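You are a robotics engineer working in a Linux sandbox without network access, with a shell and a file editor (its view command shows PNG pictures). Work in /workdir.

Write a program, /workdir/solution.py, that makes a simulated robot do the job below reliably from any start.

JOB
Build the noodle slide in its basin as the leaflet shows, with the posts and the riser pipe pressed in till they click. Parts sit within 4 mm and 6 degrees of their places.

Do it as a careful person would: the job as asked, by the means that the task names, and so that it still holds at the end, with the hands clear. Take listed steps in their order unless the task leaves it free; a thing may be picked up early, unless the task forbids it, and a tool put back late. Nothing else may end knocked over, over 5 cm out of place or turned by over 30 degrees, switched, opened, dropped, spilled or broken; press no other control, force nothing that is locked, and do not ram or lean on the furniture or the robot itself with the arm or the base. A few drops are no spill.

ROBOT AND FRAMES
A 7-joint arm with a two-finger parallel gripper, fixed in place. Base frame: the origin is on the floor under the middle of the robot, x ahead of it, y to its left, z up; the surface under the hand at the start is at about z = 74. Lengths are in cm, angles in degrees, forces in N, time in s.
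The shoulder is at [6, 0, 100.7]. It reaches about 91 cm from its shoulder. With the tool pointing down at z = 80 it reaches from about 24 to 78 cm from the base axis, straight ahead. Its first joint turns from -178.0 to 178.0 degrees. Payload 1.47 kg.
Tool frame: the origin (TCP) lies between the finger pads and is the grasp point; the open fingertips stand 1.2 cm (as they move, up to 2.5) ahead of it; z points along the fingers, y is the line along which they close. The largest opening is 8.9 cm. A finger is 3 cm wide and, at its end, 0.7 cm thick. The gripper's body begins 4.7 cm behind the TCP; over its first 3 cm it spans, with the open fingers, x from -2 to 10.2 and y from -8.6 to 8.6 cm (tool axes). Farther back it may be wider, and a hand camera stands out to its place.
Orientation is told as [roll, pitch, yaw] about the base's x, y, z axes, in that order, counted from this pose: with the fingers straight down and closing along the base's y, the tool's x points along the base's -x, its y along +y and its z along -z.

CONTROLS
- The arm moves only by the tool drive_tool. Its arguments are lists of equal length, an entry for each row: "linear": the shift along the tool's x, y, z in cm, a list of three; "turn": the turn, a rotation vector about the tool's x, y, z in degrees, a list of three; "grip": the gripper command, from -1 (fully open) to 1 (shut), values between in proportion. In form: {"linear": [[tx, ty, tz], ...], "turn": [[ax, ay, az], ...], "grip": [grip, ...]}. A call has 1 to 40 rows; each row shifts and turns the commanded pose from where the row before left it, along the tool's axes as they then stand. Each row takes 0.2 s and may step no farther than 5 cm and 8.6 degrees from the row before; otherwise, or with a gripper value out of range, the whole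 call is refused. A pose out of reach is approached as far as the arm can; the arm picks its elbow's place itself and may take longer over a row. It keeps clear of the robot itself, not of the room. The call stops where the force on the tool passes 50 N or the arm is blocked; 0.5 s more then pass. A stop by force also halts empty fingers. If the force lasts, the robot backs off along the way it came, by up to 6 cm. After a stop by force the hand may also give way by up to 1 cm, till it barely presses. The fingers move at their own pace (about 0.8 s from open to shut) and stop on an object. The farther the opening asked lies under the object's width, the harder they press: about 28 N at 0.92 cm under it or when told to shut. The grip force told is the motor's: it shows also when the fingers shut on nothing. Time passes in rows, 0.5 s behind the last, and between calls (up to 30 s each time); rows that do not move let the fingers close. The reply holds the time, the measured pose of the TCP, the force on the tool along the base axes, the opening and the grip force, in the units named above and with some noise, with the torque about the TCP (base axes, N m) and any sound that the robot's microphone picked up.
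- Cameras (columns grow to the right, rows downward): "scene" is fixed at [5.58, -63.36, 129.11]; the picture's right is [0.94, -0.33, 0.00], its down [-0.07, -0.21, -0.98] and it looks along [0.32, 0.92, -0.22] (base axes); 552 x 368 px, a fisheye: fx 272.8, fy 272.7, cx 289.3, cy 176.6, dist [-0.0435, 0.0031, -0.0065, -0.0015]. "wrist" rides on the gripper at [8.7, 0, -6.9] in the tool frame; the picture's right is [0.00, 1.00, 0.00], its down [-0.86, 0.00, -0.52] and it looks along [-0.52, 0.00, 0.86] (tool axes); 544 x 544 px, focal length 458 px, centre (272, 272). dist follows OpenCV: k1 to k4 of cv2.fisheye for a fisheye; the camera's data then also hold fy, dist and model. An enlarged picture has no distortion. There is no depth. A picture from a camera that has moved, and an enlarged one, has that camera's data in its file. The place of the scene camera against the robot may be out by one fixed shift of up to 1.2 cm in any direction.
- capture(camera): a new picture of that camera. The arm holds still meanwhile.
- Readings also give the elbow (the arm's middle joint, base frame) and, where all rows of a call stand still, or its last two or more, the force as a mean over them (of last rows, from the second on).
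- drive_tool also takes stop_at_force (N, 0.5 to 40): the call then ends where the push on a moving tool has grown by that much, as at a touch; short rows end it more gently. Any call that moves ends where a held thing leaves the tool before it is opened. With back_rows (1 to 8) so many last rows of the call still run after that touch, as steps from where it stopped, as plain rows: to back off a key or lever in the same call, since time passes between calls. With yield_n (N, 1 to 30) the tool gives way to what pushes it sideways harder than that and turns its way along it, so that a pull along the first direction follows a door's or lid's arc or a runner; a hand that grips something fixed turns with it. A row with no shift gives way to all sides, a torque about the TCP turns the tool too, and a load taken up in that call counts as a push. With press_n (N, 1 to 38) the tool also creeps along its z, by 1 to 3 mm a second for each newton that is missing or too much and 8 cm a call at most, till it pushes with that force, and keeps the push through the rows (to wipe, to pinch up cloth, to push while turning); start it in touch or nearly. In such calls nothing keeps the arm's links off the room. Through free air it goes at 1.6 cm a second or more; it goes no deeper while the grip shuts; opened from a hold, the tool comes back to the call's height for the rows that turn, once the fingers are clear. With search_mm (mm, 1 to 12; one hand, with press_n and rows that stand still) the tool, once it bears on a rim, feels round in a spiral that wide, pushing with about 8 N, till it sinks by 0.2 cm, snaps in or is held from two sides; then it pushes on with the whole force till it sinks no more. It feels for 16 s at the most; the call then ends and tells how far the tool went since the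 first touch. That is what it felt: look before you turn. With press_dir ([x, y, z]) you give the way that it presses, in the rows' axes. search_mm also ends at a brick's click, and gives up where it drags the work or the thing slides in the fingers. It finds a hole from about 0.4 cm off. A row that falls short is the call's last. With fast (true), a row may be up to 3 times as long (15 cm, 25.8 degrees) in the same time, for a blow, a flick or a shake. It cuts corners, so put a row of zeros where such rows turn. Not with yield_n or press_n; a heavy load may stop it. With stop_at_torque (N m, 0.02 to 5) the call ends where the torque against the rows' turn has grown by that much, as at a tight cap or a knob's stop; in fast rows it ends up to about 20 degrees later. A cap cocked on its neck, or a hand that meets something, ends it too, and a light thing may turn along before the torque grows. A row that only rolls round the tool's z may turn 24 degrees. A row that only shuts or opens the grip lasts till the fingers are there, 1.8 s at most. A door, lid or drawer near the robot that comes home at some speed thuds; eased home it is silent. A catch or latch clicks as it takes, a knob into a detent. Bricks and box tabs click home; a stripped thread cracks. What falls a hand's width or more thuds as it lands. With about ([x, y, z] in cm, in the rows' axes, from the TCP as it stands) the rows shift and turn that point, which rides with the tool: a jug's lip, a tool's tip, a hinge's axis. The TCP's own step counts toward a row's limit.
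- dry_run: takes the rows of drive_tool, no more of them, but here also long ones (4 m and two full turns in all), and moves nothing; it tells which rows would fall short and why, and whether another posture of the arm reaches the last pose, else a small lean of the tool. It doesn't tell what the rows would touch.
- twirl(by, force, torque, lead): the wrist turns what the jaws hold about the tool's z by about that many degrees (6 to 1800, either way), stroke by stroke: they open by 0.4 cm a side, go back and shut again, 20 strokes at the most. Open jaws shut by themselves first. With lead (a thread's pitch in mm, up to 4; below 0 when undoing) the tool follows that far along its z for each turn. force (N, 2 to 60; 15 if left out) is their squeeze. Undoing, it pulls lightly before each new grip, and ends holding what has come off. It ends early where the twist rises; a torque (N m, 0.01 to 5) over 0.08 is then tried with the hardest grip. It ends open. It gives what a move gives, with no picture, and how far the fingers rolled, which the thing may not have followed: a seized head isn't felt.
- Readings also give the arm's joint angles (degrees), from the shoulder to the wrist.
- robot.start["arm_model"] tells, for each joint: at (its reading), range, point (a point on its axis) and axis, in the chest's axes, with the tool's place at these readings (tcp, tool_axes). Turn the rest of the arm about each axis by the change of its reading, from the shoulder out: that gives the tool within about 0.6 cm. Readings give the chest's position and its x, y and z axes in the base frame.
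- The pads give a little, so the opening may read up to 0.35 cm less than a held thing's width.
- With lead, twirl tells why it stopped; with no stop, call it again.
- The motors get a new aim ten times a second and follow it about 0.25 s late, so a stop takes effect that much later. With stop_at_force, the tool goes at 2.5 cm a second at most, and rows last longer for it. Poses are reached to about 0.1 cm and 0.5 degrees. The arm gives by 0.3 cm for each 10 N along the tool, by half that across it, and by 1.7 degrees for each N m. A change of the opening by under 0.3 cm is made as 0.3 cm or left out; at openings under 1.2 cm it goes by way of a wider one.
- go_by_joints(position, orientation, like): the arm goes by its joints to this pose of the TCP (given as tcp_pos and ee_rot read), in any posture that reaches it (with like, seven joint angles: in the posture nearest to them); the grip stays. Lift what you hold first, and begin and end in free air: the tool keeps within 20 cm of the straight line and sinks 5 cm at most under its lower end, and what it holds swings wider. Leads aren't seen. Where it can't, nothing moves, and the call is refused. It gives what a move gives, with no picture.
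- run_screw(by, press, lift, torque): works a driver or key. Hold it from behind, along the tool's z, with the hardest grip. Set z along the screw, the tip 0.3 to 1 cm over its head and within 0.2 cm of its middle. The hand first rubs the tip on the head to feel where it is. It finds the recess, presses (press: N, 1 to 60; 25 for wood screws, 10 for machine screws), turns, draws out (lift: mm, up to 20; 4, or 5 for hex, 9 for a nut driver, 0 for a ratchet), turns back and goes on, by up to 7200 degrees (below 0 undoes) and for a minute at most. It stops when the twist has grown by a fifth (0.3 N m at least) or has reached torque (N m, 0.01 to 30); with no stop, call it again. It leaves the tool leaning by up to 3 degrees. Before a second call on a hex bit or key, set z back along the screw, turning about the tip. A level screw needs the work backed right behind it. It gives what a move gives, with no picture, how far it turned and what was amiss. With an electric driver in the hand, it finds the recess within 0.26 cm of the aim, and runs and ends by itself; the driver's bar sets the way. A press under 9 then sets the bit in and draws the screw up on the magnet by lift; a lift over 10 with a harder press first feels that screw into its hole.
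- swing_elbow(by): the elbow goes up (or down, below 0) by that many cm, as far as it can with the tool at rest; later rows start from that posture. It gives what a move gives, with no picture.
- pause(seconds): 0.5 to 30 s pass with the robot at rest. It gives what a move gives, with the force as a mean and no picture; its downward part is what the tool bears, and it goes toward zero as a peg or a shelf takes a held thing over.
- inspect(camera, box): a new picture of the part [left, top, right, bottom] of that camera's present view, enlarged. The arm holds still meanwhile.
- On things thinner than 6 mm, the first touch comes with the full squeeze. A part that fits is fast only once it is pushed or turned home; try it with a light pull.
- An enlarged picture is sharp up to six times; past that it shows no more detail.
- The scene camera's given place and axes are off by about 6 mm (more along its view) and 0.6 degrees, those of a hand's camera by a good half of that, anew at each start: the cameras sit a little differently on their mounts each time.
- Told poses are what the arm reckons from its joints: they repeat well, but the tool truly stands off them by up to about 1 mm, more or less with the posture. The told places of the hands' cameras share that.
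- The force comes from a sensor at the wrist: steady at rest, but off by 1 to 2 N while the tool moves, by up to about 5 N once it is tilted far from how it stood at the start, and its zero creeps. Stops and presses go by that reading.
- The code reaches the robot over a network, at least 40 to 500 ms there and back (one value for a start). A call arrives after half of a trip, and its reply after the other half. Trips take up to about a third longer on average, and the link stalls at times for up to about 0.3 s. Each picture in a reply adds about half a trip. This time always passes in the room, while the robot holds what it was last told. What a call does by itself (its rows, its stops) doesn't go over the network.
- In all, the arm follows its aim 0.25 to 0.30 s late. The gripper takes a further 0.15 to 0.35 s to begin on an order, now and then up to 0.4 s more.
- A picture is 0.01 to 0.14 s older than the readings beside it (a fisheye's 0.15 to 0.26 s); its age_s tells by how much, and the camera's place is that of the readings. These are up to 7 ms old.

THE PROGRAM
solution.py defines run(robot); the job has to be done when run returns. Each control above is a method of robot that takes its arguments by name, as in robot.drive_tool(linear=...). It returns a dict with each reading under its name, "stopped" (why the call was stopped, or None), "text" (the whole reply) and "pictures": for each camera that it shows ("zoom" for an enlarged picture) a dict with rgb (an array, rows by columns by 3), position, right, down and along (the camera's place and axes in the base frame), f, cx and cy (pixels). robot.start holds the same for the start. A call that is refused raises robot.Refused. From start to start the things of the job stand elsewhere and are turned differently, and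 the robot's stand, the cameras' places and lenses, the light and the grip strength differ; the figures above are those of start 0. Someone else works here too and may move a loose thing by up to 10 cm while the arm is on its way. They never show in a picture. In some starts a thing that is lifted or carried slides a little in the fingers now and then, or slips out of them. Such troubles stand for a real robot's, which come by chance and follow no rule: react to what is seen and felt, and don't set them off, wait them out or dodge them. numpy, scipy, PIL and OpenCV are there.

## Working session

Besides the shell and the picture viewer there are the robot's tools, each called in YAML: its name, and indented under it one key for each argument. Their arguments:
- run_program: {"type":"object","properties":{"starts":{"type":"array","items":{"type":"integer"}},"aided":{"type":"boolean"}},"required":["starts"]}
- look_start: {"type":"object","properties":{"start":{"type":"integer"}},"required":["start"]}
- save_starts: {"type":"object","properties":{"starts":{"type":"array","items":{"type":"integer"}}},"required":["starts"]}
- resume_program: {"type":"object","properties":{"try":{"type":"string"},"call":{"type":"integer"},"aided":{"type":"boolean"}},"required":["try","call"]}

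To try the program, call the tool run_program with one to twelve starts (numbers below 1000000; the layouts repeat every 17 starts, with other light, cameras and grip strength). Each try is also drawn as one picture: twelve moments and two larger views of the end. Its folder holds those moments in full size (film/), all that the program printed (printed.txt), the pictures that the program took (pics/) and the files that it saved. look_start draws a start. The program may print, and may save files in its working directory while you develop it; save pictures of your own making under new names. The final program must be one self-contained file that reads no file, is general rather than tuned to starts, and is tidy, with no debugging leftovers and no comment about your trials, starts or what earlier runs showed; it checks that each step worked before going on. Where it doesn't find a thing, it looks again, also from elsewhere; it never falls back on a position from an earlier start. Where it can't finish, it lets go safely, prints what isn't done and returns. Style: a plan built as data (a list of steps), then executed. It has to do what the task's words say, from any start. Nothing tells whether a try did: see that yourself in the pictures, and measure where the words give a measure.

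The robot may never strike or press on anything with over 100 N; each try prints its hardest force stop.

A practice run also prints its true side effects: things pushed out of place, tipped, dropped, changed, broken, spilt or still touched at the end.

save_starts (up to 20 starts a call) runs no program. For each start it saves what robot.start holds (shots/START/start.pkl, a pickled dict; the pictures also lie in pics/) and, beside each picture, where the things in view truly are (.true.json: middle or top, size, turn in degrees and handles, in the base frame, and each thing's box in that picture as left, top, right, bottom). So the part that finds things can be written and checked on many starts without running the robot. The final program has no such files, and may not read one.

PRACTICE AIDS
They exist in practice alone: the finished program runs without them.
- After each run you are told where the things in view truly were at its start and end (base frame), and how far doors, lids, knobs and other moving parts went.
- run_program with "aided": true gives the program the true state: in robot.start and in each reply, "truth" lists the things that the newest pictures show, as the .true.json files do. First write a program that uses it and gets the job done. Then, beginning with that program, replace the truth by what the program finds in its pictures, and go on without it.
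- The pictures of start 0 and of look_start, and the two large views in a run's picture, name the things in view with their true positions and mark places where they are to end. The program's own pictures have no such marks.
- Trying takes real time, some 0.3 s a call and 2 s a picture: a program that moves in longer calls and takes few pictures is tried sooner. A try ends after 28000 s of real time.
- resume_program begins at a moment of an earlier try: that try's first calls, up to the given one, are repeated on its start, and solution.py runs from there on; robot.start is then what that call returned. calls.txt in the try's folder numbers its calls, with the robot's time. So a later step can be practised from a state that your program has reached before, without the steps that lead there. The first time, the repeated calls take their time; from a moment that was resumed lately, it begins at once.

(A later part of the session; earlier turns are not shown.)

```bash
cd /workdir && cat src/e_world.py; awk -F'[# ]' '$2>=590 && $2<=760' runs/029_start0/log.txt | cut -c1-260
```

```text
# ---------------------------------------------------------------- what is known of the table

COUNTS = {"basin": 1, "leaflet": 1, "rack": 1, "long chute": 2, "short chute": 1, "strainer": 1, "pump": 1,
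          "spout": 1, "dish": 3, "screen": 1, "riser": 1, "tall post": 2, "medium post": 2, "short post": 2}
BELIEVABLE, CONVINCING = 0.38, 0.52


class World:
    """The things found so far, and the means to find the rest in pictures."""

    def __init__(self):
        self.things, self.lost, self.optics = [], [], Optics()
        self.table = np.array([MAP_CORNER, MAP_CORNER + PIXEL * np.array(MAP_SIZE)])
        self.spread = None

    def all(self, kind):
        return [thing for thing in self.things if thing.kind == kind]

    def one(self, kind):
        return next(iter(self.all(kind)), None)

    def others(self, thing):
        return [other for other in self.things if other is not thing]

    def missing(self):
        return [kind for kind, count in COUNTS.items() if len(self.all(kind)) < count]

    def forget(self, thing):
        """Drops a thing that is gone, with what stood on it, and notes where to look for it."""
        self.things = [other for other in self.others(thing) if other.on is not thing]
        self.lost.append(thing.middle)

    def balance_white(self, views):
        """Takes white from the basin or, before that is found, from the lightest pixels."""
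        basin = self.one("basin")
        if basin:
            spots = [(view, view.skin(basin, view.triangles(self.others(basin)))[0]) for view in views]
            rgb = np.concatenate([view.rgb[pixels[:, 1], pixels[:, 0]] for view, pixels in spots])
        else:
            rgb = np.concatenate([view.rgb[::4, ::4].reshape(-1, 3) for view in views])
            rgb = rgb[rgb.min(1) >= np.percentile(rgb.min(1), 94)]
        self.optics.white = tuple(np.median(hues(rgb[rgb.max(1) <= max(245, np.median(rgb.max(1)))]), 0))

    def measure_table(self, views):
        """Finds the table's near, right and left edges, where its wood ends."""
        wood = np.any([table_map(view, []) == WOOD for view in views], 0)
        wood = cv2.morphologyEx(wood.astype(np.uint8), cv2.MORPH_OPEN, np.ones((5, 5))) > 0
        near = np.median(wood[:, wood.sum(0) > 40].argmax(0))
        across = wood[int(near) + 10:int(near) + 100]
        right, left = np.median(across.argmax(1)), MAP_SIZE[1] - np.median(across[:, ::-1].argmax(1))
        self.table = MAP_CORNER + PIXEL * np.array([(near, right), (MAP_SIZE[0], left)])

    def over_table(self, point, margin=0.0):
        return (point[:2] > self.table[0] + margin).all() and (point[:2] < self.table[1] - margin).all()

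    def note_spread(self):
        """Notes the box in which the things stand: there the table is certain."""
        middles = [thing.middle[:2] for thing in self.things]
        self.spread = np.min(middles, 0), np.max(middles, 0)

    def calibrate(self, views):
        """Finds how the camera sits on its mount from views of the basin from several sides."""
        basin, sightings = self.one("basin"), []
        points = basin.shape.points[:60]
        for view in views:
            alone = fit(basin, [view], [], ANY_POSE, (1.2, 0.6, 0.3))
            pixels = view.project(apply(alone.pose, points))
            sightings.append((view, view.within(pixels), pixels))

        def placed(x):
            return basin.local @ twist([x[6], x[7], 0, 0, 0, x[8]])

        def misses(x):
            self.optics.mount = x[:6].copy()
            return np.concatenate([(view.project(apply(placed(x), points)) - pixels)[seen].ravel()
                                   for view, seen, pixels in sightings] + [2 * x[:6]])

        best = least_squares(misses, np.zeros(9), loss="soft_l1").x
        self.optics.mount, basin.local = best[:6], placed(best)
        basin.local = fit(basin, views, [], calibrate=True).local
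        return evidence(basin, views, [])

    def overlaps(self, thing):
        """Whether the thing would be in the place of a known one."""
        near = [other.cloud for other in self.things if other.kind not in ("basin", "rack")
                and norm(other.middle - thing.middle) < other.shape.radius + thing.shape.radius]
        return bool(near) and (cKDTree(np.concatenate(near)).query(thing.cloud)[0] < 0.5).mean() > 0.4

    def best_match(self, found, views, freedom=ON_TABLE):
        """The guess that fits these views best, with its evidence."""
        starts, most = [], 16 if freedom is ANY_POSE else 3
        for _, thing in sorted(found, key=lambda guess: -guess[0]):
            rivals = [start for start in starts if norm(start.middle - thing.middle) < 2]
            if (len(starts) < most + 4 and len(rivals) < most and self.over_table(thing.middle)
                    and not any(same_pose(thing, rival, 2, 25) for rival in rivals)):
                starts.append(thing)
        fits = [fit(thing, views, self.things, freedom, (4, 2, 0.7) if thing.kind == "leaflet" else (1.2, 0.5))
                for thing in starts]
        rated = [(thing, evidence(thing, views, self.things)) for thing in fits if not self.overlaps(thing)]
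        return max((pair for pair in rated if pair[1].seen > 0.35),
                   key=lambda pair: pair[1].score * min(1, 0.5 + 0.6 * pair[1].seen), default=(None, Evidence()))

    def find_in_rack(self, views):
        rack = self.one("rack")
        for kind in RODS:
            while kind in self.missing():
                free = [Thing(kind, shift(*slot, FLOOR), rack) for slot in RACK_SLOTS]
                free = [rod for rod in free if all(norm((rod.middle - thing.middle)[:2]) > 2
                                                   for thing in self.things if thing.on is rack)]
                fits = [fit(rod, views, self.things, (0.1, 0.1, 0, 2, 2, 0), (0.3,), rod.pose) for rod in free]
                rated = [(evidence(rod, views, self.things), rod) for rod in fits]
                rated = [(proof.score, rod) for proof, rod in rated if proof.seen > 0.3 and proof.colour > 0.72]
                score, rod = max(rated, key=lambda pair: pair[0], default=(0, None))
                if score < BELIEVABLE:
                    break
                self.things.append(Thing(kind, inv(rack.pose) @ rod.pose, rack))

    def matches(self, kind, views):
        """The best fitting new thing of this kind: upright on the table, lying on it, and in any pose."""
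        maps = [table_map(view, self.things) for view in views]
        turns = rest_turns(kind)
        for some in (turns,) if kind in RODS + FIXTURES else (turns[:1], turns[1:]):
            yield self.best_match([guess for view, flat in zip(views, maps)
                                   for guess in guesses_on_table(kind, view, flat, some)], views)
        if kind not in FIXTURES and len(views) > 1:
            thing, _ = self.best_match(guesses_anywhere(kind, views, self.things, self.table), views, ANY_POSE)
            if thing:
                yield self.best_match([(1, thing), (0, Thing(kind, thing.end_for_end))], views, ANY_POSE)

    def find(self, views, kinds, enough=CONVINCING):
        """Adds what these views show of the missing things; a match with enough of a score is not tried further."""
        for kind in kinds:
            if kind in RODS and self.one("rack"):
                self.find_in_rack(views)
            while kind in self.missing():
                best, score = None, BELIEVABLE
                for thing, proof in self.matches(kind, views):
                    log("match", kind, thing and thing.middle, thing and thing.tilt, proof, truth=thing)
                    if proof.score > score:
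                        best, score = thing, proof.score + 0.03
                    if score > enough:
                        break
                if best is None:
                    break
                best.sure = kind not in ENDS_ALIKE
                self.things.append(best)

    def refit(self, thing, views, freedom, search=(0.6,), frame=None, start=None):
        """A copy of the thing as the views show it, with its evidence; it jumps only for a clearly better fit."""
        others, guess = self.others(thing), thing if start is None else Thing(thing.kind, start)
        near, far = (fit(guess, views, others, freedom, widths, frame) for widths in ((), search))
        rated = [(moved, evidence(moved, views, others)) for moved in (near, far)]
        return rated[int(rated[1][1].score > rated[0][1].score + 0.04)]

    def update(self, thing, views):
        """Moves a thing to where the views show it, or forgets it if it is gone; tells whether it was seen."""
        freedom = (0.5, 0.5, 0.15 * (thing.kind in CHUTES), 0, 0, 4 * (thing.kind not in ROUND or thing.tilt > 4))
        if thing.tilt > 4 and len(views) > 1:
            freedom = (0.5, 0.5, 0.3, 5, 5, 5)
        moved, proof = self.refit(thing, views, freedom, (1.2, 0.5))
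        if freedom[3] and thing.kind not in ENDS_ALIKE:
            rival = self.refit(thing, views, freedom, (1.2, 0.5), start=moved.end_for_end)
            moved, proof = rival if rival[1].score > proof.score else (moved, proof)
        log("update", thing.kind, moved.middle - thing.middle, proof, truth=moved)
        if proof.seen > 0.35 and proof.score > BELIEVABLE:
            gap = moved.cloud[:, 2].min() - TABLE
            thing.move_to(shift(z=-gap * (gap < 0.25 and thing.kind not in FIXTURES)) @ moved.pose)
            return True
        if thing.kind == "basin":
            self.relocate(thing, views)
        elif proof.seen > 0.5 and proof.score < 0.25:
            self.forget(thing)
        return False

    def relocate(self, holder, views):
        """Looks all over these views for a thing that has been moved together with what it holds."""
        known, before = self.things, holder.pose
        self.things = [thing for thing in self.others(holder) if thing.on is not holder]
        moved, _ = next(self.matches(holder.kind, views))
        self.things = known
        places = [before] + ([moved.pose, moved.pose @ about(Z, 180)] if moved else [])
        scores = []
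        for place in places:
            holder.move_to(place)
            scores.append(evidence(holder, views, self.others(holder)).score)
        holder.move_to(places[np.argmax(scores)])

    def review(self, views, things):
        """Updates those of the things that the views do not show as expected."""
        for thing in things:
            if thing in self.things:
                proof = evidence(thing, views, self.others(thing))
                if proof.seen > 0.4 and proof.score < CONVINCING:
                    self.update(thing, views)
#591 1072s update long chute (0.06 0.02 -0.03) [s1.0 c0.99 e0.90 k0.99] TRUE-EST (-0.08 -0.05 -0.01) tilt 0 dyaw -0.3
#591 1072s FLIPSTEP 37.96 0.45 77.00
#595 1095s update long chute (0.03 0.01 -0.07) [s0.7 c1.00 e0.81 k0.99] TRUE-EST (-0.11 -0.07 0.03) tilt 0 dyaw -0.3
#599 1102s gripped long chute 0.45 F: [0.3, 0.2, 0.6] | mean force: [0.36, 0.11, 0.64] | w: 0.48
#603 1106s refused go_by_joints it found no way there; nothing moved (38 45.4 0.9 61.5 10.7 46.4 34.1) (21.81 47.01 0 61.32 44.5 104.45 148.25) (50.63 37.34 95.57)
#604 1108s TROUBLE it slipped out of the fingers F: [-0.2, 2.1, 1.8] | w: 0.0 | heard: thud | stopped: the held thing left the tool; the commanded pose is now the measured one
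#617 1126s match long chute None None [s0.0 c0.00 e0.00 k0.00]
#617 1126s match long chute (66.69 46.63 76.09) 77.00 [s1.0 c0.95 e0.74 k0.88] TRUE-EST (0.01 -0.03 -0.09) tilt 78 dyaw 0.1
#617 1126s match long chute (66.69 46.63 76.1) 77.03 [s1.0 c0.96 e0.74 k0.88] TRUE-EST (0.01 -0.03 -0.1) tilt 78 dyaw 0.1
#617 1126s searched []
#624 1141s update long chute (-0.02 0.02 -0.06) [s1.0 c1.00 e0.77 k0.71] TRUE-EST (0.04 -0.05 -0.04) tilt 78 dyaw 0.1
#624 1141s STEP long chute 28.69 2.86 18 goal
#628 1176s update long chute (0.01 0.12 -0.02) [s0.5 c1.00 e0.63 k0.72] TRUE-EST (0.02 -0.17 -0.08) tilt 78 dyaw -0.1
#632 1184s gripped long chute 2.86 F: [0.6, 0.3, 0.6] | mean force: [0.6, 0.32, 0.55] | w: 2.88
#639 1195s held poor [s0.2 c0.75 e0.52 k0.58]
#639 1195s held (0.01 0.02 -0.03 -0.05 1.02 0.11) [s0.2 c0.75 e0.52 k0.58] TRUE-EST (-0.14 0.05 0.22) tilt 1 dyaw -0.1
#641 1199s held poor [s0.2 c0.75 e0.53 k0.58]
#641 1199s held (0.33 -0.05 0.25 -2.28 -0.8 -2.99) [s0.1 c0.68 e0.64 k0.81] TRUE-EST (-0.09 0.39 0.74) tilt 0 dyaw -4.1
#645 1207s lowered (-0.07 0.01 0.1) F: [0.5, -0.3, 0.2] | w: 2.91 | stopped in row 18: touch
#648 1210s check long chute (0.07 -0.31 0.14 -1.03 -4.14 -1.01) [s0.6 c0.91 e0.24 k0.22] [s0.6 c0.98 e0.42 k0.43] TRUE-EST (-0.11 0.98 0.56) tilt 16 dyaw -3.9
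#655 1219s update spout (0.08 0.07 0) [s1.0 c0.95 e0.71 k0.96] TRUE-EST (-0.12 -0.02 0) tilt 0 dyaw 0.8
#655 1219s STEP spout 1.75 2.60 0 goal
#659 1226s update spout (-0.12 0.14 0) [s1.0 c0.96 e0.70 k0.97] TRUE-EST (0 -0.16 0) tilt 0 dyaw 0.4
#663 1233s gripped spout 2.60 F: [0.8, 0.5, 0.5] | mean force: [0.91, 0.51, 0.41] | w: 2.6
#667 1239s basin (0.08 0.05 -0.02) [s0.3 c0.93 e0.79 k1.00] TRUE-EST (0.02 0.09 0.03) tilt 0 dyaw 0.1
#667 1239s support (0.32 0.08 0) [s1.0 c1.00 e0.89 k0.51]
#667 1239s held (-0.08 -0.06 0.07 -0.14 -0.29 -0.88) [s0.9 c0.96 e0.74 k0.97] TRUE-EST (-0.16 0.03 0.09) tilt 0 dyaw -0.5
#669 1242s basin (-0.01 0 0.05) [s0.3 c0.94 e0.79 k1.00] TRUE-EST (0.01 0.09 0.03) tilt 0 dyaw 0.1
#669 1242s support (0.33 0.07 0) [s0.9 c1.00 e0.93 k0.37]
#669 1242s held (-0.01 0.02 0.04 0.03 0.11 0.22) [s0.9 c0.97 e0.74 k1.00] TRUE-EST (-0.17 -0.03 0.06) tilt 0 dyaw -0.4
#673 1249s lowered (0.04 -0.03 1.43) F: [1.1, 0.2, 0.7] | w: 2.6 | stopped in row 14: touch
#674 1268s searched (0.03 -0.1 -0.14) F: [0.3, 0.8, 8.4] | mean force: [0.41, 0.2, 7.63] | w: 2.6 | the tool went since the first touch: [-0.07, -0.05, -0.02]
#677 1272s check spout (-0.35 -0.01 -0.06 0.22 3.64 -1.41) [s1.0 c0.90 e0.37 k0.67] [s1.0 c0.99 e0.77 k1.00] TRUE-EST (0.09 0.1 -0.15) tilt 4 dyaw -0.9
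#687 1285s update basin (0.04 -0.05 0) [s0.4 c0.86 e0.78 k0.97] TRUE-EST (-0.03 0.14 0.03) tilt 0 dyaw 0.1
#687 1285s check strainer (-0.04 0.08 -0.01 0 -0.51 0.75) [s1.0 c0.98 e0.69 k0.99] [s1.0 c0.99 e0.79 k0.99] TRUE-EST (0.06 -0.02 0.1) tilt 0
#687 1285s check dish (0.02 0.02 0.03 -0.5 -0.33 0.01) [s1.0 c0.72 e0.79 k0.71] [s1.0 c0.72 e0.83 k0.71] TRUE-EST (-0.09 0.02 0.1) tilt 0
#687 1285s check dish (0.06 -0.05 0.03 -0.24 -0.36 -0.14) [s1.0 c0.76 e0.77 k0.64] [s1.0 c0.75 e0.80 k0.61] TRUE-EST (-0.05 0.13 0.1) tilt 0
#687 1285s check dish (0.02 -0.11 0.01 -0.28 -0.07 0.08) [s1.0 c0.72 e0.75 k0.66] [s1.0 c0.73 e0.82 k0.64] TRUE-EST (-0.01 0.13 0.1) tilt 0
#687 1285s check long chute (0.01 0.04 0.02 -0.18 -0.09 0.18) [s1.0 c0.95 e0.72 k0.88] [s1.0 c0.95 e0.86 k0.89] TRUE-EST (-0.01 0.15 0.06) tilt 0 dyaw 0.1
#687 1285s check short chute (0.01 0.03 0.07 0.15 0.39 0.02) [s0.8 c0.89 e0.69 k0.65] [s0.9 c0.88 e0.78 k0.62] TRUE-EST (-0.11 0.12 0.15) tilt 0 dyaw 0.1
#687 1285s check long chute (0.27 -0.86 0.39 -2.25 -0.98 0.75) [s1.0 c0.70 e0.32 k0.20] [s1.0 c0.81 e0.50 k0.25] TRUE-EST (-0.1 1.1 0.56) tilt 15 dyaw -3.9
#687 1285s check spout (-0.2 0.03 -0.14 0.83 2.86 0.48) [s1.0 c0.88 e0.57 k0.92] [s1.0 c0.95 e0.72 k0.99] TRUE-EST (0.05 0.15 -0.15) tilt 4 dyaw -0.9
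#690 1295s update long chute (0.47 0.84 -0.29) [s1.0 c0.93 e0.76 k0.76] TRUE-EST (-0.23 -0.46 0.47) tilt 15 dyaw -1.4
#690 1295s STEP long chute 3.26 4.80 14 goal
#694 1301s update long chute (0.03 0.01 -0.17) [s0.7 c0.89 e0.70 k0.90] TRUE-EST (-0.26 -0.46 0.64) tilt 15 dyaw -1.1
#698 1308s gripped long chute 4.80 F: [0.5, 0.2, 0.6] | mean force: [0.42, 0.16, 0.67] | w: 4.79
#702 1311s basin (-0.09 -0.09 -0.14) [s0.1 c0.92 e0.86 k0.81] TRUE-EST (-0.11 0.04 0.03) tilt 0 dyaw 0.2
#702 1311s held (0.1 0.09 -0.16 -0.32 -2.7 0.04) [s0.6 c0.93 e0.67 k0.95] TRUE-EST (-0.16 -0.45 0.49) tilt 17 dyaw -0.9
#704 1317s basin (0.03 -0.02 0.13) [s0.1 c0.79 e0.84 k1.00] TRUE-EST (-0.08 0.03 0.03) tilt 0 dyaw 0.1
#704 1317s held (-0.04 -0.03 0.1 -0.04 -0.45 -0.35) [s0.5 c0.95 e0.64 k0.99] TRUE-EST (-0.14 -0.38 0.4) tilt 16 dyaw -1.0
#708 1324s lowered (0.03 0.01 1.19) F: [0.6, 0.1, 0.6] | w: 4.79 | stopped in row 10: touch
#709 1341s searched (0.04 -0.04 1.15) F: [0.6, 0.3, 8.0] | mean force: [0.35, 0.19, 7.55] | w: 4.79 | the tool went since the first touch: [-0.04, -0.03, -0.04]
#711 1343s basin (-0.02 0.04 -0.01) [s0.1 c0.89 e0.78 k1.00] TRUE-EST (-0.1 0.06 0.03) tilt 0 dyaw 0.1
#711 1343s held (-0.01 0.01 0.11 -0.04 -0.32 -0.09) [s0.6 c0.94 e0.64 k0.96] TRUE-EST (-0.15 -0.42 0.55) tilt 16 dyaw -1.2
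#713 1346s basin (0.01 -0.05 -0.04) [s0.1 c0.75 e0.80 k1.00] TRUE-EST (-0.08 0.02 0.03) tilt 0 dyaw 0.2
#713 1346s held (0.02 -0.06 0.01 -0.22 -0.8 0.15) [s0.5 c0.95 e0.66 k0.97] TRUE-EST (-0.14 -0.45 0.48) tilt 16 dyaw -1.6
#717 1352s lowered (0.01 0 1.06) F: [0.8, 0.7, 0.7] | w: 4.79 | stopped in row 11: touch
#718 1370s searched (0.11 -0.03 1.01) F: [1.1, 1.5, 6.5] | mean force: [0.29, 0.38, 7.6] | w: 4.79 | the tool went since the first touch: [0.05, 0.0, -0.03]
#720 1372s basin (0.01 0.04 0.06) [s0.1 c0.81 e0.76 k0.99] TRUE-EST (-0.08 0.05 0.03) tilt 0 dyaw 0.1
#720 1372s held (-0.01 0.03 -0.04 -0.19 -0.6 0.01) [s0.6 c0.94 e0.64 k0.97] TRUE-EST (-0.2 -0.43 0.46) tilt 15 dyaw -1.6
#722 1374s basin (-0.05 -0.02 -0.02) [s0.1 c0.69 e0.82 k1.00] TRUE-EST (-0.12 0.02 0.03) tilt 0 dyaw 0.1
#722 1374s held (-0.01 -0.03 -0.04 -0.32 0.45 0.09) [s0.6 c0.96 e0.64 k0.94] TRUE-EST (-0.17 -0.45 0.54) tilt 15 dyaw -0.7
#726 1381s lowered (0.02 -0.02 1.1) F: [0.4, 0.2, 0.7] | w: 4.79 | stopped in row 11: touch
#727 1398s searched (0.02 -0.03 1.08) F: [2.2, 1.3, 8.1] | mean force: [0.25, 0.13, 7.59] | w: 4.79 | the tool went since the first touch: [-0.06, 0.0, -0.01]
#728 1400s TROUBLE the long chute does not go into its seat F: [0.6, 0.1, -0.4] | w: 4.79
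#748 1436s match long chute (52.04 40.05 76.74) 0.00 [s1.0 c0.94 e0.87 k0.98] TRUE-EST (-0.14 -0.05 -0.04) tilt 0 dyaw -0.1
#748 1436s match long chute (53.66 38.09 76.09) 77.00 [s1.0 c0.36 e0.36 k0.23] TRUE-EST (-1.76 1.91 0.61) tilt 0 dyaw 178.9
#748 1436s match long chute (52.04 40.05 76.68) 0.14 [s1.0 c0.95 e0.89 k0.98] TRUE-EST (-0.14 -0.05 0.02) tilt 0 dyaw -0.1
#748 1436s searched []
#751 1447s update long chute (0 0.03 -0.12) [s1.0 c0.97 e0.91 k0.96] TRUE-EST (-0.14 -0.08 0.08) tilt 0 dyaw -0.1
#751 1447s STEP long chute 2.75 4.80 15 goal
#755 1454s update long chute (0.01 0.07 -0.04) [s0.8 c0.99 e0.86 k0.89] TRUE-EST (-0.15 -0.15 0.01) tilt 0 dyaw -0.1
#759 1460s gripped long chute 4.80 F: [0.6, 0.2, 0.4] | mean force: [0.54, 0.17, 0.4] | w: 4.76
```

```bash
cd /workdir && sed -n 1,330p src/d_vision.py
```

```text
# ---------------------------------------------------------------- pictures

HUES = [(WOOD, [(0.18, -0.12), (0.29, -0.27), (0.38, -0.46)]), (TAN, [(0.15, -0.29), (0.32, -0.8)]),
        (PALE, [(0, -0.22), (0.03, -0.52)]), (GREY, [(0.06, -0.09), (-0.02, 0.04), (0.09, 0)]),
        (GREEN, [(-0.17, -0.25), (-0.5, -0.8), (-0.1, -1.0)]), (BLUE, [(-0.2, 0.24), (-0.7, 0.5)]),
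        (RED, [(0.5, -0.1), (0.6, -0.55), (1.1, -0.6)])]
AGREES = np.eye(9, dtype=bool)
AGREES[DARK, GREY] = True
EXCUSES = {("rack", GREEN): 1, ("riser", WOOD): 0.75}
PIXEL = 0.35
MAP_CORNER, MAP_SIZE = np.array([10.0, -66.0]), (260, 440)
ON_TABLE, ANY_POSE = (3, 3, 0, 0, 0, 20), (3, 3, 1, 15, 15, 20)


@lru_cache
def hue_table():
    """The nearest colour for each log(R/G), log(B/G) from -1.28 in steps of 0.01."""
    lines = [(colour, np.linspace(a, b, 30)) for colour, line in HUES for a, b in zip(line, line[1:])]
    grid = np.moveaxis(np.mgrid[:256, :256], 0, 2) / 100 - 1.28
    nearest = cKDTree(np.concatenate([line for _, line in lines])).query(grid)[1]
    return np.array([colour for colour, _ in lines], np.uint8)[nearest // 30]


def hues(rgb):
    logs = np.log(rgb + 4.0)
    return logs[..., ::2] - logs[..., 1:2]


def own_colours(shape):
    return AGREES[np.unique(shape.colours)].any(0)


@dataclass
class Optics:
    """What is learnt about the camera: how it sits on its mount, and the hue of white."""
    mount: np.ndarray = field(default_factory=lambda: np.zeros(6))
    white: tuple = (0.0, 0.0)


class View:
    """One picture of the wrist camera, with the fingers that hide part of it."""

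    def __init__(self, picture, hand, opening, optics):
        self.rgb, self.focal, self.optics, self.hand = picture["rgb"], picture["f"], optics, hand
        self.centre, self.size = np.array([picture["cx"], picture["cy"]]) - 0.5, np.array(self.rgb.shape[1::-1])
        axes = np.c_[picture["right"], picture["down"], picture["along"]]
        self.told = pose(picture["position"], Rotation.from_matrix(axes).as_matrix())
        self.fingers = []
        for box in hand_boxes(opening)[:3]:
            low, high = box[:3] - (0.2, 0.12, 0), box[3:] + 0.2
            shape = apply(pose((low + high) / 2 * [1, 1, 0]), block(*(high - low)[:2] / 2, low[2], high[2]))
            for grid in (shape[:, ::2], shape[:, ::2] * [1, -1, 1]):
                quads = np.stack([grid[:-1, :-1], grid[:-1, 1:], grid[1:, 1:], grid[1:, :-1]], 2)
                self.fingers.append(apply(hand, quads[:, :, [0, 1, 2, 0, 2, 3]].reshape(-1, 3, 3)))
        self.fingers = np.concatenate(self.fingers)
        self.kept = {}

    def _keep(self, key, make):
        if key not in self.kept:
            self.kept[key] = make()

    @property
    def eye(self):
        return self._keep(self.optics.mount.tobytes(), lambda: self.told @ twist(self.optics.mount))

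    def blurred(self, sigma):
        return self._keep(sigma, lambda: cv2.GaussianBlur(self.rgb.astype(np.float32), (0, 0), sigma))

    @property
    def colours(self):
        def classify():
            image = self.blurred(0.7)
            index = np.clip((hues(image) - self.optics.white + 1.285) * 100, 0, 255).astype(int)
            colours = hue_table()[index[..., 0], index[..., 1]]
            around = cv2.resize(cv2.medianBlur(self.rgb[::8, ::8, 1].copy(), 31), colours.shape[::-1])
            colours[np.isin(colours, (GREY, WOOD)) & (image[..., 1] < 0.45 * around)] = DARK
            return colours
        return self._keep(self.optics.white, classify)

    def local(self, points):
        return (points - self.eye[:3, 3]) @ self.eye[:3, :3]

    def project(self, points):
        local = self.local(points)
        return local[..., :2] / np.maximum(local[..., 2:], 0.5) * self.focal + self.centre

    def within(self, pixels, margin=4):
        return ((pixels > margin) & (pixels < self.size - 1 - margin)).all(-1)

    def may_show(self, thing):
        local = self.local(thing.middle)
        return abs(local[:2]).max() < 0.6 * local[2] + 1.2 * thing.shape.radius

    def facing(self, thing):
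        """The thing's corners, and which of its faces are turned to the camera."""
        shape, T = thing.shape, thing.pose
        toward = apply(inv(T), self.eye[:3, 3]) - shape.corners[shape.faces[:, 0]]
        return apply(T, shape.corners), (shape.normals * toward).sum(1) > 0

    def triangles(self, things):
        found = [np.zeros((0, 3, 3))]
        for thing in filter(self.may_show, things):
            corners, front = self.facing(thing)
            found.append(corners[thing.shape.faces[front]])
        return np.concatenate(found)

    def covered(self, pixels, depths, triangles):
        """Which of these pixels have a triangle nearer than their depth."""
        depth = self.local(triangles)[..., 2]
        flat = self.project(triangles).astype(np.float32)
        low, high = flat.min(1), flat.max(1)
        near = ((depth > 0.5).all(1) & (high > pixels.min(0, initial=1e4)).all(1)
                & (low < pixels.max(0, initial=-1)).all(1))
        flat, depth, low, high, (u, v) = flat[near], depth[near], low[near].T, high[near].T, pixels.T[..., None]
        i, j = np.nonzero((u > low[0]) & (u < high[0]) & (v > low[1]) & (v < high[1]))
        a, b = (np.roll(flat[j] - pixels[i, None], k, 1) for k in (-1, -2))
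        share = a[..., 0] * b[..., 1] - a[..., 1] * b[..., 0]
        share /= share.sum(1, keepdims=True) + 1e-12
        hit = (share >= 0).all(1) & ((share / depth[j]).sum(1) * (depths[i] - 0.1) > 1)
        return np.bincount(i[hit], minlength=len(pixels)) > 0

    def visible(self, points, triangles):
        pixels = self.project(points)
        seen = self.within(pixels)
        seen[seen] = ~self.covered(pixels[seen], self.local(points[seen])[:, 2], np.r_[triangles, self.fingers])
        return seen

    def outline(self, thing, others):
        """Points on the thing's visible edges: place, pixel, outward normal, weight, and whether on its contour."""
        shape, (corners, front) = thing.shape, self.facing(thing)
        one, other = front[shape.beside].T
        drawn = np.flatnonzero((one != other) | (shape.sharp & one))
        ends = self.project(corners)[shape.edges[drawn]]
        length = norm(ends[:, 1] - ends[:, 0], axis=1) + 1e-6
        spacing = max(5.0, min(length.sum(), 2e4) / 1200)
        count = np.clip(np.ceil(length / spacing), 1, 200).astype(int)
        k = np.repeat(np.arange(len(drawn)), count)
        along = ((np.arange(len(k)) - (np.cumsum(count) - count)[k] + 0.5) / count[k])[:, None]
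        points = corners[shape.edges[drawn[k], 0]] * (1 - along) + corners[shape.edges[drawn[k], 1]] * along
        own = corners[shape.faces[front]]
        seen = self.visible(points, np.r_[own, others])
        points, k = points[seen], k[seen]
        pixels, edge = self.project(points), drawn[k]
        normals = (ends[k, 1] - ends[k, 0])[:, ::-1] * [1, -1] / length[k, None]
        face = np.where(one[edge], *shape.beside[edge].T)
        inward = self.project(corners[shape.faces[face]].mean(1)) - pixels
        normals *= np.where((inward * normals).sum(1) > 0, -1, 1)[:, None]
        contour = one[edge] != other[edge]
        contour[contour] = ~self.covered((pixels + 2 * normals)[contour], np.full(contour.sum(), 1e3), own)
        return points, pixels, normals, (length / count)[k] / spacing, contour

    def edge_profiles(self, shape, pixels, normals, contour, offsets):
        """Along each normal: the picture's slope, and how much a place looks like the shape's contour."""
        step = offsets[1] - offsets[0]
        offsets = np.r_[offsets[0] - step, offsets, offsets[-1] + step]
        where = (pixels[:, None] + offsets[:, None] * normals[:, None]).astype(np.float32)
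        side = (1.5 * normals[:, None, ::-1] * [1, -1]).astype(np.float32)

        def slope(image):
            line = sum(cv2.remap(image, where + k * side, None, cv2.INTER_CUBIC, borderMode=cv2.BORDER_REPLICATE)
                       for k in (-1, 0, 1))
            return (line[:, :-2] - line[:, 2:]) / (6 * step)

        own = np.c_[own_colours(shape), own_colours(shape) & (np.arange(9) != GREY)].astype(np.float32)
        own = self._keep((shape, self.optics.white), lambda: cv2.blur(own[self.colours], (5, 5)))
        return (norm(slope(self.blurred(max(0.7, round(step, 1)))), axis=2),
                np.clip(5 * slope(own).max(2), 0, 1) * contour[:, None])

    def nearest_edges(self, shape, pixels, normals, contour, reach):
        """How far along each normal the picture has its nearest clear edge, and how far that is to be trusted."""
        offsets = np.arange(-reach - 0.5, reach + 0.6, 0.5)
        slope, border = self.edge_profiles(shape, pixels, normals, contour, offsets)
        before, here, after = slope[:, :-2], slope[:, 1:-1], slope[:, 2:]
        score = ((here >= after) & (here > before)) * here / (here + 6) * (1 + border[:, 1:-1])
        best = np.arange(len(pixels)), (score * np.exp(-0.5 * (offsets[1:-1] / (0.55 * reach)) ** 2)).argmax(1)
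        between = np.clip(0.5 * (before - after)[best] / ((before - 2 * here + after)[best] - 1e-6), -0.5, 0.5)
        return offsets[1:-1][best[1]] + 0.5 * between, (score[best] > 0) * here[best] ** 2 / (here[best] ** 2 + 16)

    def skin(self, thing, others, count=300):
        """The pixels of some visible points of the thing, their own colours, and the share of the thing they show."""
        shape, (corners, front) = thing.shape, self.facing(thing)
        chosen = np.flatnonzero(front[shape.point_faces])[:count]
        points, faces = apply(thing.pose, shape.points[chosen]), shape.point_faces[chosen]
        rays = self.eye[:3, 3] - points
        squarely = (shape.normals[faces] @ thing.pose[:3, :3].T * rays).sum(1) > 0.3 * norm(rays, axis=1)
        points, faces = points[squarely], faces[squarely]
        bare = ~self.covered(self.project(points), self.local(points)[:, 2], corners[shape.faces[front]])
        seen = bare & self.visible(points, others)
        pixels = self.project(points[seen]).round().astype(int)
        return pixels, shape.colours[faces[seen]], seen.sum() / max(bare.sum(), 1)


# ---------------------------------------------------------------- fitting shapes to pictures

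def best_jump(slopes, tables, weights, spread, so_far, reach):
    """The change of pose, by random search, that lays most outline points on strong edges."""
    random, row = np.random.default_rng(0), np.arange(len(tables))
    best = np.zeros((1, 6))
    for count, width, share in ((1500, 0.55, 1), (400, 0.2, 1), (500, 0.55, 0.3), (300, 0.1, 1), (300, 0.4, 0.3),
                                (200, 0.05, 1)):
        steps = random.normal(size=(count, 6)) * (random.random((count, 6)) < share) * np.minimum(reach, 2 * spread)
        tried = np.unique(np.r_[best, best[random.integers(len(best), size=count)] + width * steps].round(3), axis=0)
        column = np.clip(tried @ slopes.T + tables.shape[1] / 2, 0, tables.shape[1] - 1).astype(int)
        doubt = 0.004 * np.minimum(((tried + so_far) / spread) ** 2, 9).sum(1)
        best = tried[np.argsort(doubt - tables[row, column] @ weights / weights.sum())[:10]]
    return best[0]


def fit(thing, views, others, freedom=ON_TABLE, search=(), frame=None, calibrate=False):
    """A copy of the thing, moved till its edges lie on those in the pictures.

    freedom: how far it may be off along and about the axes of the frame (by default the base's, at its middle).
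    search: the widths of the coarse searches that come before the fine fit.
    calibrate: let the camera's mount move too.
    """
    frame = pose(thing.middle) if frame is None else frame
    views = [view for view in views if view.may_show(thing)]
    hiding = [view.triangles(others) for view in views]
    spread = np.r_[freedom, calibrate * np.array([0.3, 0.3, 0.5, 0.4, 0.4, 0.4])] + 1e-6
    moved, start = np.zeros(6), thing.pose
    thing = Thing(thing.kind, start)
    fine = [(0, pixels) for pixels in (3, 2, 1.5) * (1 + calibrate)]
    for reach, span in [(reach, 0) for reach in search] + fine:
        rows = []
        for view, triangles in zip(views, hiding):
            points, pixels, normals, weight, contour = view.outline(thing, triangles)
            if len(points) < 5:
                continue
            local = view.local(points)
            pull = view.focal / local[:, 2:] * np.c_[normals, -(normals * local[:, :2]).sum(1) / local[:, 2]]
            framed = pull @ view.eye[:3, :3].T @ frame[:3, :3]
            slopes = np.c_[framed, np.radians(np.cross(apply(inv(frame), points) - moved[:3], framed)),
                           -pull, -np.radians(np.cross(local, pull))]
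            if reach:
                step = max(0.6, reach * view.focal / np.median(local[:, 2]) / 14)
                slope, border = view.edge_profiles(thing.shape, pixels, normals, contour, step * np.arange(-20, 21))
                table = slope / (slope + 8) * (1 + border)
                table[:, [0, -1]] = table.mean(1, keepdims=True)
                rows.append((slopes[:, :6] / step, table, weight))
            else:
                offset, trust = view.nearest_edges(thing.shape, pixels, normals, contour, span)
                rows.append((slopes, offset, weight * trust))
        if not rows:
            break
        slopes, found, weights = map(np.concatenate, zip(*rows))
        if reach:
            some = slice(None, None, len(slopes) // 600 + 1)
            change = best_jump(slopes[some], found[some], weights[some], spread[:6], moved,
                               np.repeat([reach, min(25, np.degrees(reach / thing.shape.radius))], 3))
        else:
            so_far, scale, change = np.r_[moved, views[0].optics.mount], max(0.4, span / 4), np.zeros(12)
            for _ in range(6):
                weighted = slopes.T * weights / (1 + ((found - slopes @ change) / scale) ** 2) / 1.2 ** 2
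                change = np.linalg.solve(weighted @ slopes + np.diag(spread ** -2),
                                         weighted @ found - (spread > 1e-5) * so_far / spread ** 2)
            if calibrate:
                views[0].optics.mount = views[0].optics.mount + change[6:]
        moved = np.r_[moved[:3] + change[:3], untwist(twist(change[:6]) @ twist(moved))[3:]]
        thing.local = frame @ twist(moved) @ inv(frame) @ start
    return thing


@dataclass
class Evidence:
    """How much of a thing the best view shows, and the shares of its colours, edges and contour that are borne out."""
    seen: float = 0.0
    colour: float = 0.0
    edges: float = 0.0
    contour: float = 0.0

    @property
    def score(self):
        return self.colour * (2 * self.edges + self.contour) / 3


def evidence(thing, views, others):
    rows = []
    for view in (view for view in views if view.may_show(thing)):
        triangles = view.triangles(others)
        spots, colours, share = view.skin(thing, triangles)
        _, pixels, normals, weight, contour = view.outline(thing, triangles)
        if share < 0.1 or len(pixels) < 5:
            continue
        seen = view.colours[spots[:, 1], spots[:, 0]]
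        right = np.maximum(AGREES[colours, seen], [EXCUSES.get((thing.kind, one), 0.5 * (one == DARK)) for one in seen])
        offset, trust = view.nearest_edges(thing.shape, pixels, normals, contour, 3)
        border = view.edge_profiles(thing.shape, pixels, normals, contour, np.arange(-2, 2.1))[1].max(1)
        rows.append((share, right.mean(), np.average(trust * np.exp(-(offset / 1.3) ** 2), weights=weight),
                     border @ weight / max(contour @ weight, 1)))
    if not rows:
        return Evidence()
    shares, *measures = np.transpose(rows)
    return Evidence(shares.max(), *np.average(measures, 1, shares ** 2))


def unexplained(view, known):
    """The picture's colours without the fingers and the things that are known."""
    colours = view.colours.copy()
    for thing in [None] + known:
        mask = np.zeros_like(colours)
        triangles = view.fingers if thing is None else view.triangles([thing])
        for triangle in view.project(triangles[(view.local(triangles)[..., 2] > 0.5).all(1)]):
            cv2.fillConvexPoly(mask, triangle.round().astype(np.int32), 1)
        mask = cv2.dilate(mask, np.ones((7, 7))) > 0
        if thing is not None and thing.kind != "leaflet":
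            mask &= own_colours(thing.shape)[colours]
        colours[mask] = UNSEEN
    return colours


def table_map(view, known):
    """The unexplained colours, laid onto the table."""
    grid = np.moveaxis(np.mgrid[:MAP_SIZE[0], :MAP_SIZE[1]], 0, 2) * PIXEL + MAP_CORNER
    where = view.project(np.dstack([grid, np.full(MAP_SIZE, TABLE)])).astype(np.float32)
    return cv2.remap(unexplained(view, known), where, None, cv2.INTER_NEAREST, borderValue=UNSEEN)


def template(thing, eye):
    """The thing's colours as the eye would see them on the table map, and the map's index of their corner."""
    points = apply(thing.pose, thing.shape.points)
    order = np.argsort(points[:, 2])
    rays = points[order] - eye
    cells = ((eye[:2] + rays[:, :2] * (TABLE - eye[2]) / np.minimum(rays[:, 2:], -8) - MAP_CORNER) / PIXEL).round()
    corner = cells.min(0).astype(int) - 3
    cells = cells.astype(int) - corner
    colours = np.zeros(cells.max(0) + 4, np.uint8)
    colours[cells[:, 0], cells[:, 1]] = thing.shape.colours[thing.shape.point_faces[order]]
```

```bash
cd /workdir && awk -F'[# ]' '$2>760 && $2<=800' runs/029_start0/log.txt | cut -c1-220; grep -h " check " runs/02[2-9]_*/log.txt | wc -l; cat dev/z_dev.py
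```

```text
#765 1467s basin (0.09 0.07 0.07) [s0.1 c0.96 e0.84 k0.95] TRUE-EST (-0.04 0.11 0.03) tilt 0 dyaw 0.0
#765 1467s held (-0.04 0.04 0.01 0.07 -1.67 -0.18) [s0.6 c0.93 e0.77 k0.92] TRUE-EST (-0.12 -0.02 -0.15) tilt 0 dyaw -0.1
#767 1473s basin (-0.06 -0.08 -0.09) [s0.1 c0.72 e0.85 k1.00] TRUE-EST (-0.09 0.02 0.03) tilt 0 dyaw 0.1
#767 1473s held (0.04 -0.02 0.06 -0.07 1.48 0.21) [s0.5 c0.95 e0.84 k0.94] TRUE-EST (-0.2 -0.07 0.06) tilt 2 dyaw 0.2
#769 1480s lowered (0.05 0.03 0.03) F: [0.4, 0.2, 0.4] | w: 4.76 | stopped in row 20: touch
#772 1483s check long chute (-0.04 -0.02 0.05 -0.58 -0.11 -0.1) [s0.8 c0.92 e0.61 k0.62] [s0.8 c0.92 e0.89 k0.62] TRUE-EST (-0.15 -0.02 0.06) tilt 0 dyaw 0.1
#782 1496s update basin (-0.03 -0.11 0) [s0.4 c0.88 e0.78 k0.98] TRUE-EST (-0.06 0.13 0.02) tilt 0 dyaw 0.1
#782 1496s check strainer (-0.01 0.08 0 -0.05 -0.64 0.43) [s1.0 c0.99 e0.73 k0.99] [s1.0 c0.99 e0.81 k0.99] TRUE-EST (0.04 -0.03 0.1) tilt 0
#782 1496s check dish (0.02 0.09 0.06 0.72 -0.24 0.08) [s1.0 c0.76 e0.78 k0.69] [s1.0 c0.78 e0.86 k0.69] TRUE-EST (-0.11 0.01 0.1) tilt 0
#782 1496s check dish (0.06 -0.01 0.07 0.53 -0.17 -0.03) [s1.0 c0.79 e0.77 k0.68] [s1.0 c0.81 e0.85 k0.66] TRUE-EST (-0.07 0.11 0.1) tilt 0
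#782 1496s check dish (0.02 -0.09 0.03 -0.08 -0.03 0.26) [s1.0 c0.76 e0.76 k0.70] [s1.0 c0.75 e0.84 k0.68] TRUE-EST (-0.04 0.12 0.1) tilt 0
#782 1496s check long chute (0 0.01 0.02 -0.38 -0.03 0.16) [s1.0 c0.94 e0.78 k0.90] [s1.0 c0.95 e0.86 k0.90] TRUE-EST (-0.03 0.14 0.06) tilt 0 dyaw 0.1
#782 1496s check short chute (0 0.05 0.06 0.13 0.23 -0.07) [s0.8 c0.90 e0.70 k0.69] [s0.9 c0.89 e0.83 k0.67] TRUE-EST (-0.14 0.11 0.15) tilt 0 dyaw 0.1
#782 1496s check spout (0.02 0.14 -0.1 2.52 -1.25 0.22) [s1.0 c0.00 e0.27 k0.00] [s1.0 c0.00 e0.30 k0.00] TRUE-EST (-1.97 5.43 -20.85) tilt 90 dyaw 140.1
#782 1496s check long chute (-0.03 0.02 0.05 0.43 -0.04 -0.23) [s1.0 c0.89 e0.79 k0.69] [s1.0 c0.88 e0.84 k0.67] TRUE-EST (-0.12 0.08 0.06) tilt 0 dyaw 0.1
#793 1514s match spout (58.28 -0.44 75.8) 0.00 [s0.9 c0.89 e0.41 k0.66] TRUE-EST (0.22 0.54 0.5) tilt 90 dyaw 3.0
#793 1514s match spout (58.74 -0.31 75.76) 177.00 [s1.0 c0.87 e0.39 k0.70] TRUE-EST (-0.24 0.41 0.54) tilt 90 dyaw 11.0
#793 1514s match spout (58.54 0.03 76.15) 90.94 [s0.8 c0.91 e0.69 k0.95] TRUE-EST (-0.04 0.07 0.15) tilt 90 dyaw -0.3
#793 1514s update leaflet (0.35 0.29 0) [s0.5 c0.81 e0.68 k0.96]
#793 1514s check strainer (-0.04 0.12 -0.02 0.3 -0.08 1.11) [s1.0 c0.98 e0.68 k0.98] [s1.0 c0.98 e0.80 k0.98] TRUE-EST (0.04 -0.03 0.1) tilt 0
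#793 1514s check dish (0.07 0.08 -0.01 0.04 -0.35 -0.04) [s1.0 c0.65 e0.73 k0.54] [s1.0 c0.67 e0.83 k0.50] TRUE-EST (-0.11 0.01 0.1) tilt 0
#793 1514s check dish (0.1 0 -0.02 0.09 -0.11 -0.11) [s1.0 c0.66 e0.68 k0.58] [s1.0 c0.66 e0.78 k0.57] TRUE-EST (-0.07 0.11 0.1) tilt 0
#793 1514s check dish (0.06 -0.07 -0.01 0.08 -0.31 0.22) [s1.0 c0.66 e0.71 k0.59] [s0.9 c0.66 e0.82 k0.60] TRUE-EST (-0.04 0.12 0.1) tilt 0
#793 1514s check long chute (0 0.05 0 0.12 0.01 0.11) [s0.8 c0.93 e0.78 k0.77] [s0.8 c0.91 e0.87 k0.78] TRUE-EST (-0.03 0.14 0.06) tilt 0 dyaw 0.1
#793 1514s check long chute (-0.03 -0.02 -0.01 0.01 0.09 -0.24) [s1.0 c0.90 e0.80 k0.57] [s1.0 c0.90 e0.83 k0.56] TRUE-EST (-0.12 0.08 0.06) tilt 0 dyaw 0.1
#793 1514s searched []
#800 1533s update spout (0.05 -0.01 0.15) [s1.0 c0.95 e0.65 k0.95] TRUE-EST (-0.08 0.09 0) tilt 90 dyaw -0.1
#800 1533s TROUBLE there is no way to take the spout F: [-0.2, 0.5, 0.1] | w: 8.79
437

# ---- development only
import pickle, traceback, time
DEBUG = False
NAMES={'noodle basin':'basin','noodle strainer':'strainer','pump screen':'screen','water pump':'pump','relish dish':'dish','pump spout':'spout','riser pipe':'riser'}
DEV = dict(n=0, calls=0, b=None, t0=time.time())
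def _s(x):
    if isinstance(x, Evidence): return f'[s{x.seen:.1f} c{x.colour:.2f} e{x.edges:.2f} k{x.contour:.2f}]'
    if isinstance(x, (float, np.floating)): return f'{x:.2f}'
    if isinstance(x, np.ndarray): return '('+' '.join(f'{v+0:g}' for v in x.round(2).ravel())+')'
    if isinstance(x, str) and 'tcp_pos' in x:
        return ' | '.join(l for l in x.split('\n') if not l.startswith(('tcp_pos','ee_rot','joint','elbow','chest','t:','gripper_force','ft_torque'))).replace('the force on the tool changed by as much as was asked; the commanded pose now lies on the row\'s line, as far along as the tool got','touch').replace('gripper_width','w').replace('ft_force','F')
    return str(x)
def log(*a, truth=None, when=True):
    if not when: return
    b = DEV['b']; s = ' '.join(map(_s, a))
    if truth is not None and DEV.get('truth'):
        c = [o for o in DEV['truth'] if NAMES.get(o['name'], o['name']) == truth.kind]
        if c:
            o = min(c, key=lambda o: norm(o['centre'] - truth.middle))
            s += f" TRUE-EST {_s(o['centre'] - truth.middle)} tilt {o['tilt']}" + (f" dyaw {wrap(o['yaw'] - heading(truth.pose[:3, 0])):.1f}" if truth.kind not in ROUND else '')
    open('log.txt', 'a').write(f"#{DEV['calls']} {b.hand.reading['t']:.0f}s {s}\n")
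def dev_picture(b, v):
    im = v.rgb.copy(); things = b.world.things
    for t in things:
        if v.may_show(t):
            _, u, _, _, c = v.outline(t, v.triangles([o for o in things if o is not t]))
            for a, cc in zip(u.round().astype(int), c): im[a[1], a[0]] = (255, 0, 255) if cc else (0, 255, 255)
    cv2.imwrite(f"v{DEV['calls']:04d}.png", im[..., ::-1])
def dev_state(b):
    w = b.world; index = {id(t): i for i, t in enumerate(w.things)}
    return dict(things=[(t.kind, t.local.copy(), 'hand' if t.on is b.hand else index.get(id(t.on))) for t in w.things], table=w.table, spread=w.spread, mount=w.optics.mount, white=w.optics.white, sure=[t.sure for t in w.things], done={PLAN.index(s): index.get(id(t)) for s, t in b.done.items()})
class _Counting:
    def __init__(s, r): s.r = r; s.start = r.start; s.Refused = r.Refused
    def __getattr__(s, k):
        def f(**kw):
            DEV['calls'] += 1
            try: r = getattr(s.r, k)(**kw)
            except s.Refused as e:
                log("refused", k, str(e)[:200], DEV['b'].hand.joints, *(np.array(kw[j]) for j in ("like", "position") if j in kw)); raise
            DEV['truth'] = r.get('truth') or DEV.get('truth')
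            if k == 'capture' and r.get('truth'): DEV.setdefault('truths', []).append(r['truth'])
            if k == 'capture' and DEV['b']:
                pickle.dump(dict(pic=r['pictures']['wrist'], hand=DEV['b'].hand.pose, width=DEV['b'].hand.opening, keys=list(r), truth=r.get('truth'), state=dev_state(DEV['b'])), open(f"p{DEV['calls']:04d}.pkl", 'wb'))
            return r
        return f
_init = Builder.__init__
def _init2(self, robot): _init(self, robot); DEV['b'] = self
Builder.__init__ = _init2
def verify():
    T = [o for t in DEV['truths'][::-1] for o in t]; name = lambda o: NAMES.get(o['name'], o['name'])
    o = next(o for o in T if name(o) == 'basin'); B = shift(*o['centre'][:2], TABLE) @ about(Z, o['yaw']); out = []; worst = [0, 0]
    for s in PLAN:
        t = Thing(s.kind, B @ s.place); o = next((o for o in T if name(o) == s.kind and norm(o['centre'] - t.middle) < 2.5), None)
        if o is None: out += [s.kind + ' MISSING'] * (s.kind not in RODS); continue
        d = norm(o['centre'] - t.middle); a = max(o['tilt'], 0 if s.kind in ROUND else abs(wrap(o['yaw'] - heading(t.pose[:3, 0]))))
        worst = [max(worst[0], d), max(worst[1], a)]
        if d > 0.25 or a > 3: out.append(f"{s.kind} {_s(o['centre'] - t.middle)} {a:.0f}deg")
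    log('VERIFY', f'worst {worst[0]:.2f} cm {worst[1]:.1f} deg', *out); print('VERIFY', f'{worst[0]:.2f} cm {worst[1]:.1f} deg', *out)
_run = run
def run(robot):
    try: _run(_Counting(robot))
    except Exception:
        log(traceback.format_exc()); print(traceback.format_exc()[-120:])
    if DEV.get('truths'): verify()
    log('END', round(time.time() - DEV['t0']), 'cpu', round(time.process_time()), 'MB', __import__('resource').getrusage(0).ru_maxrss // 1000)
```

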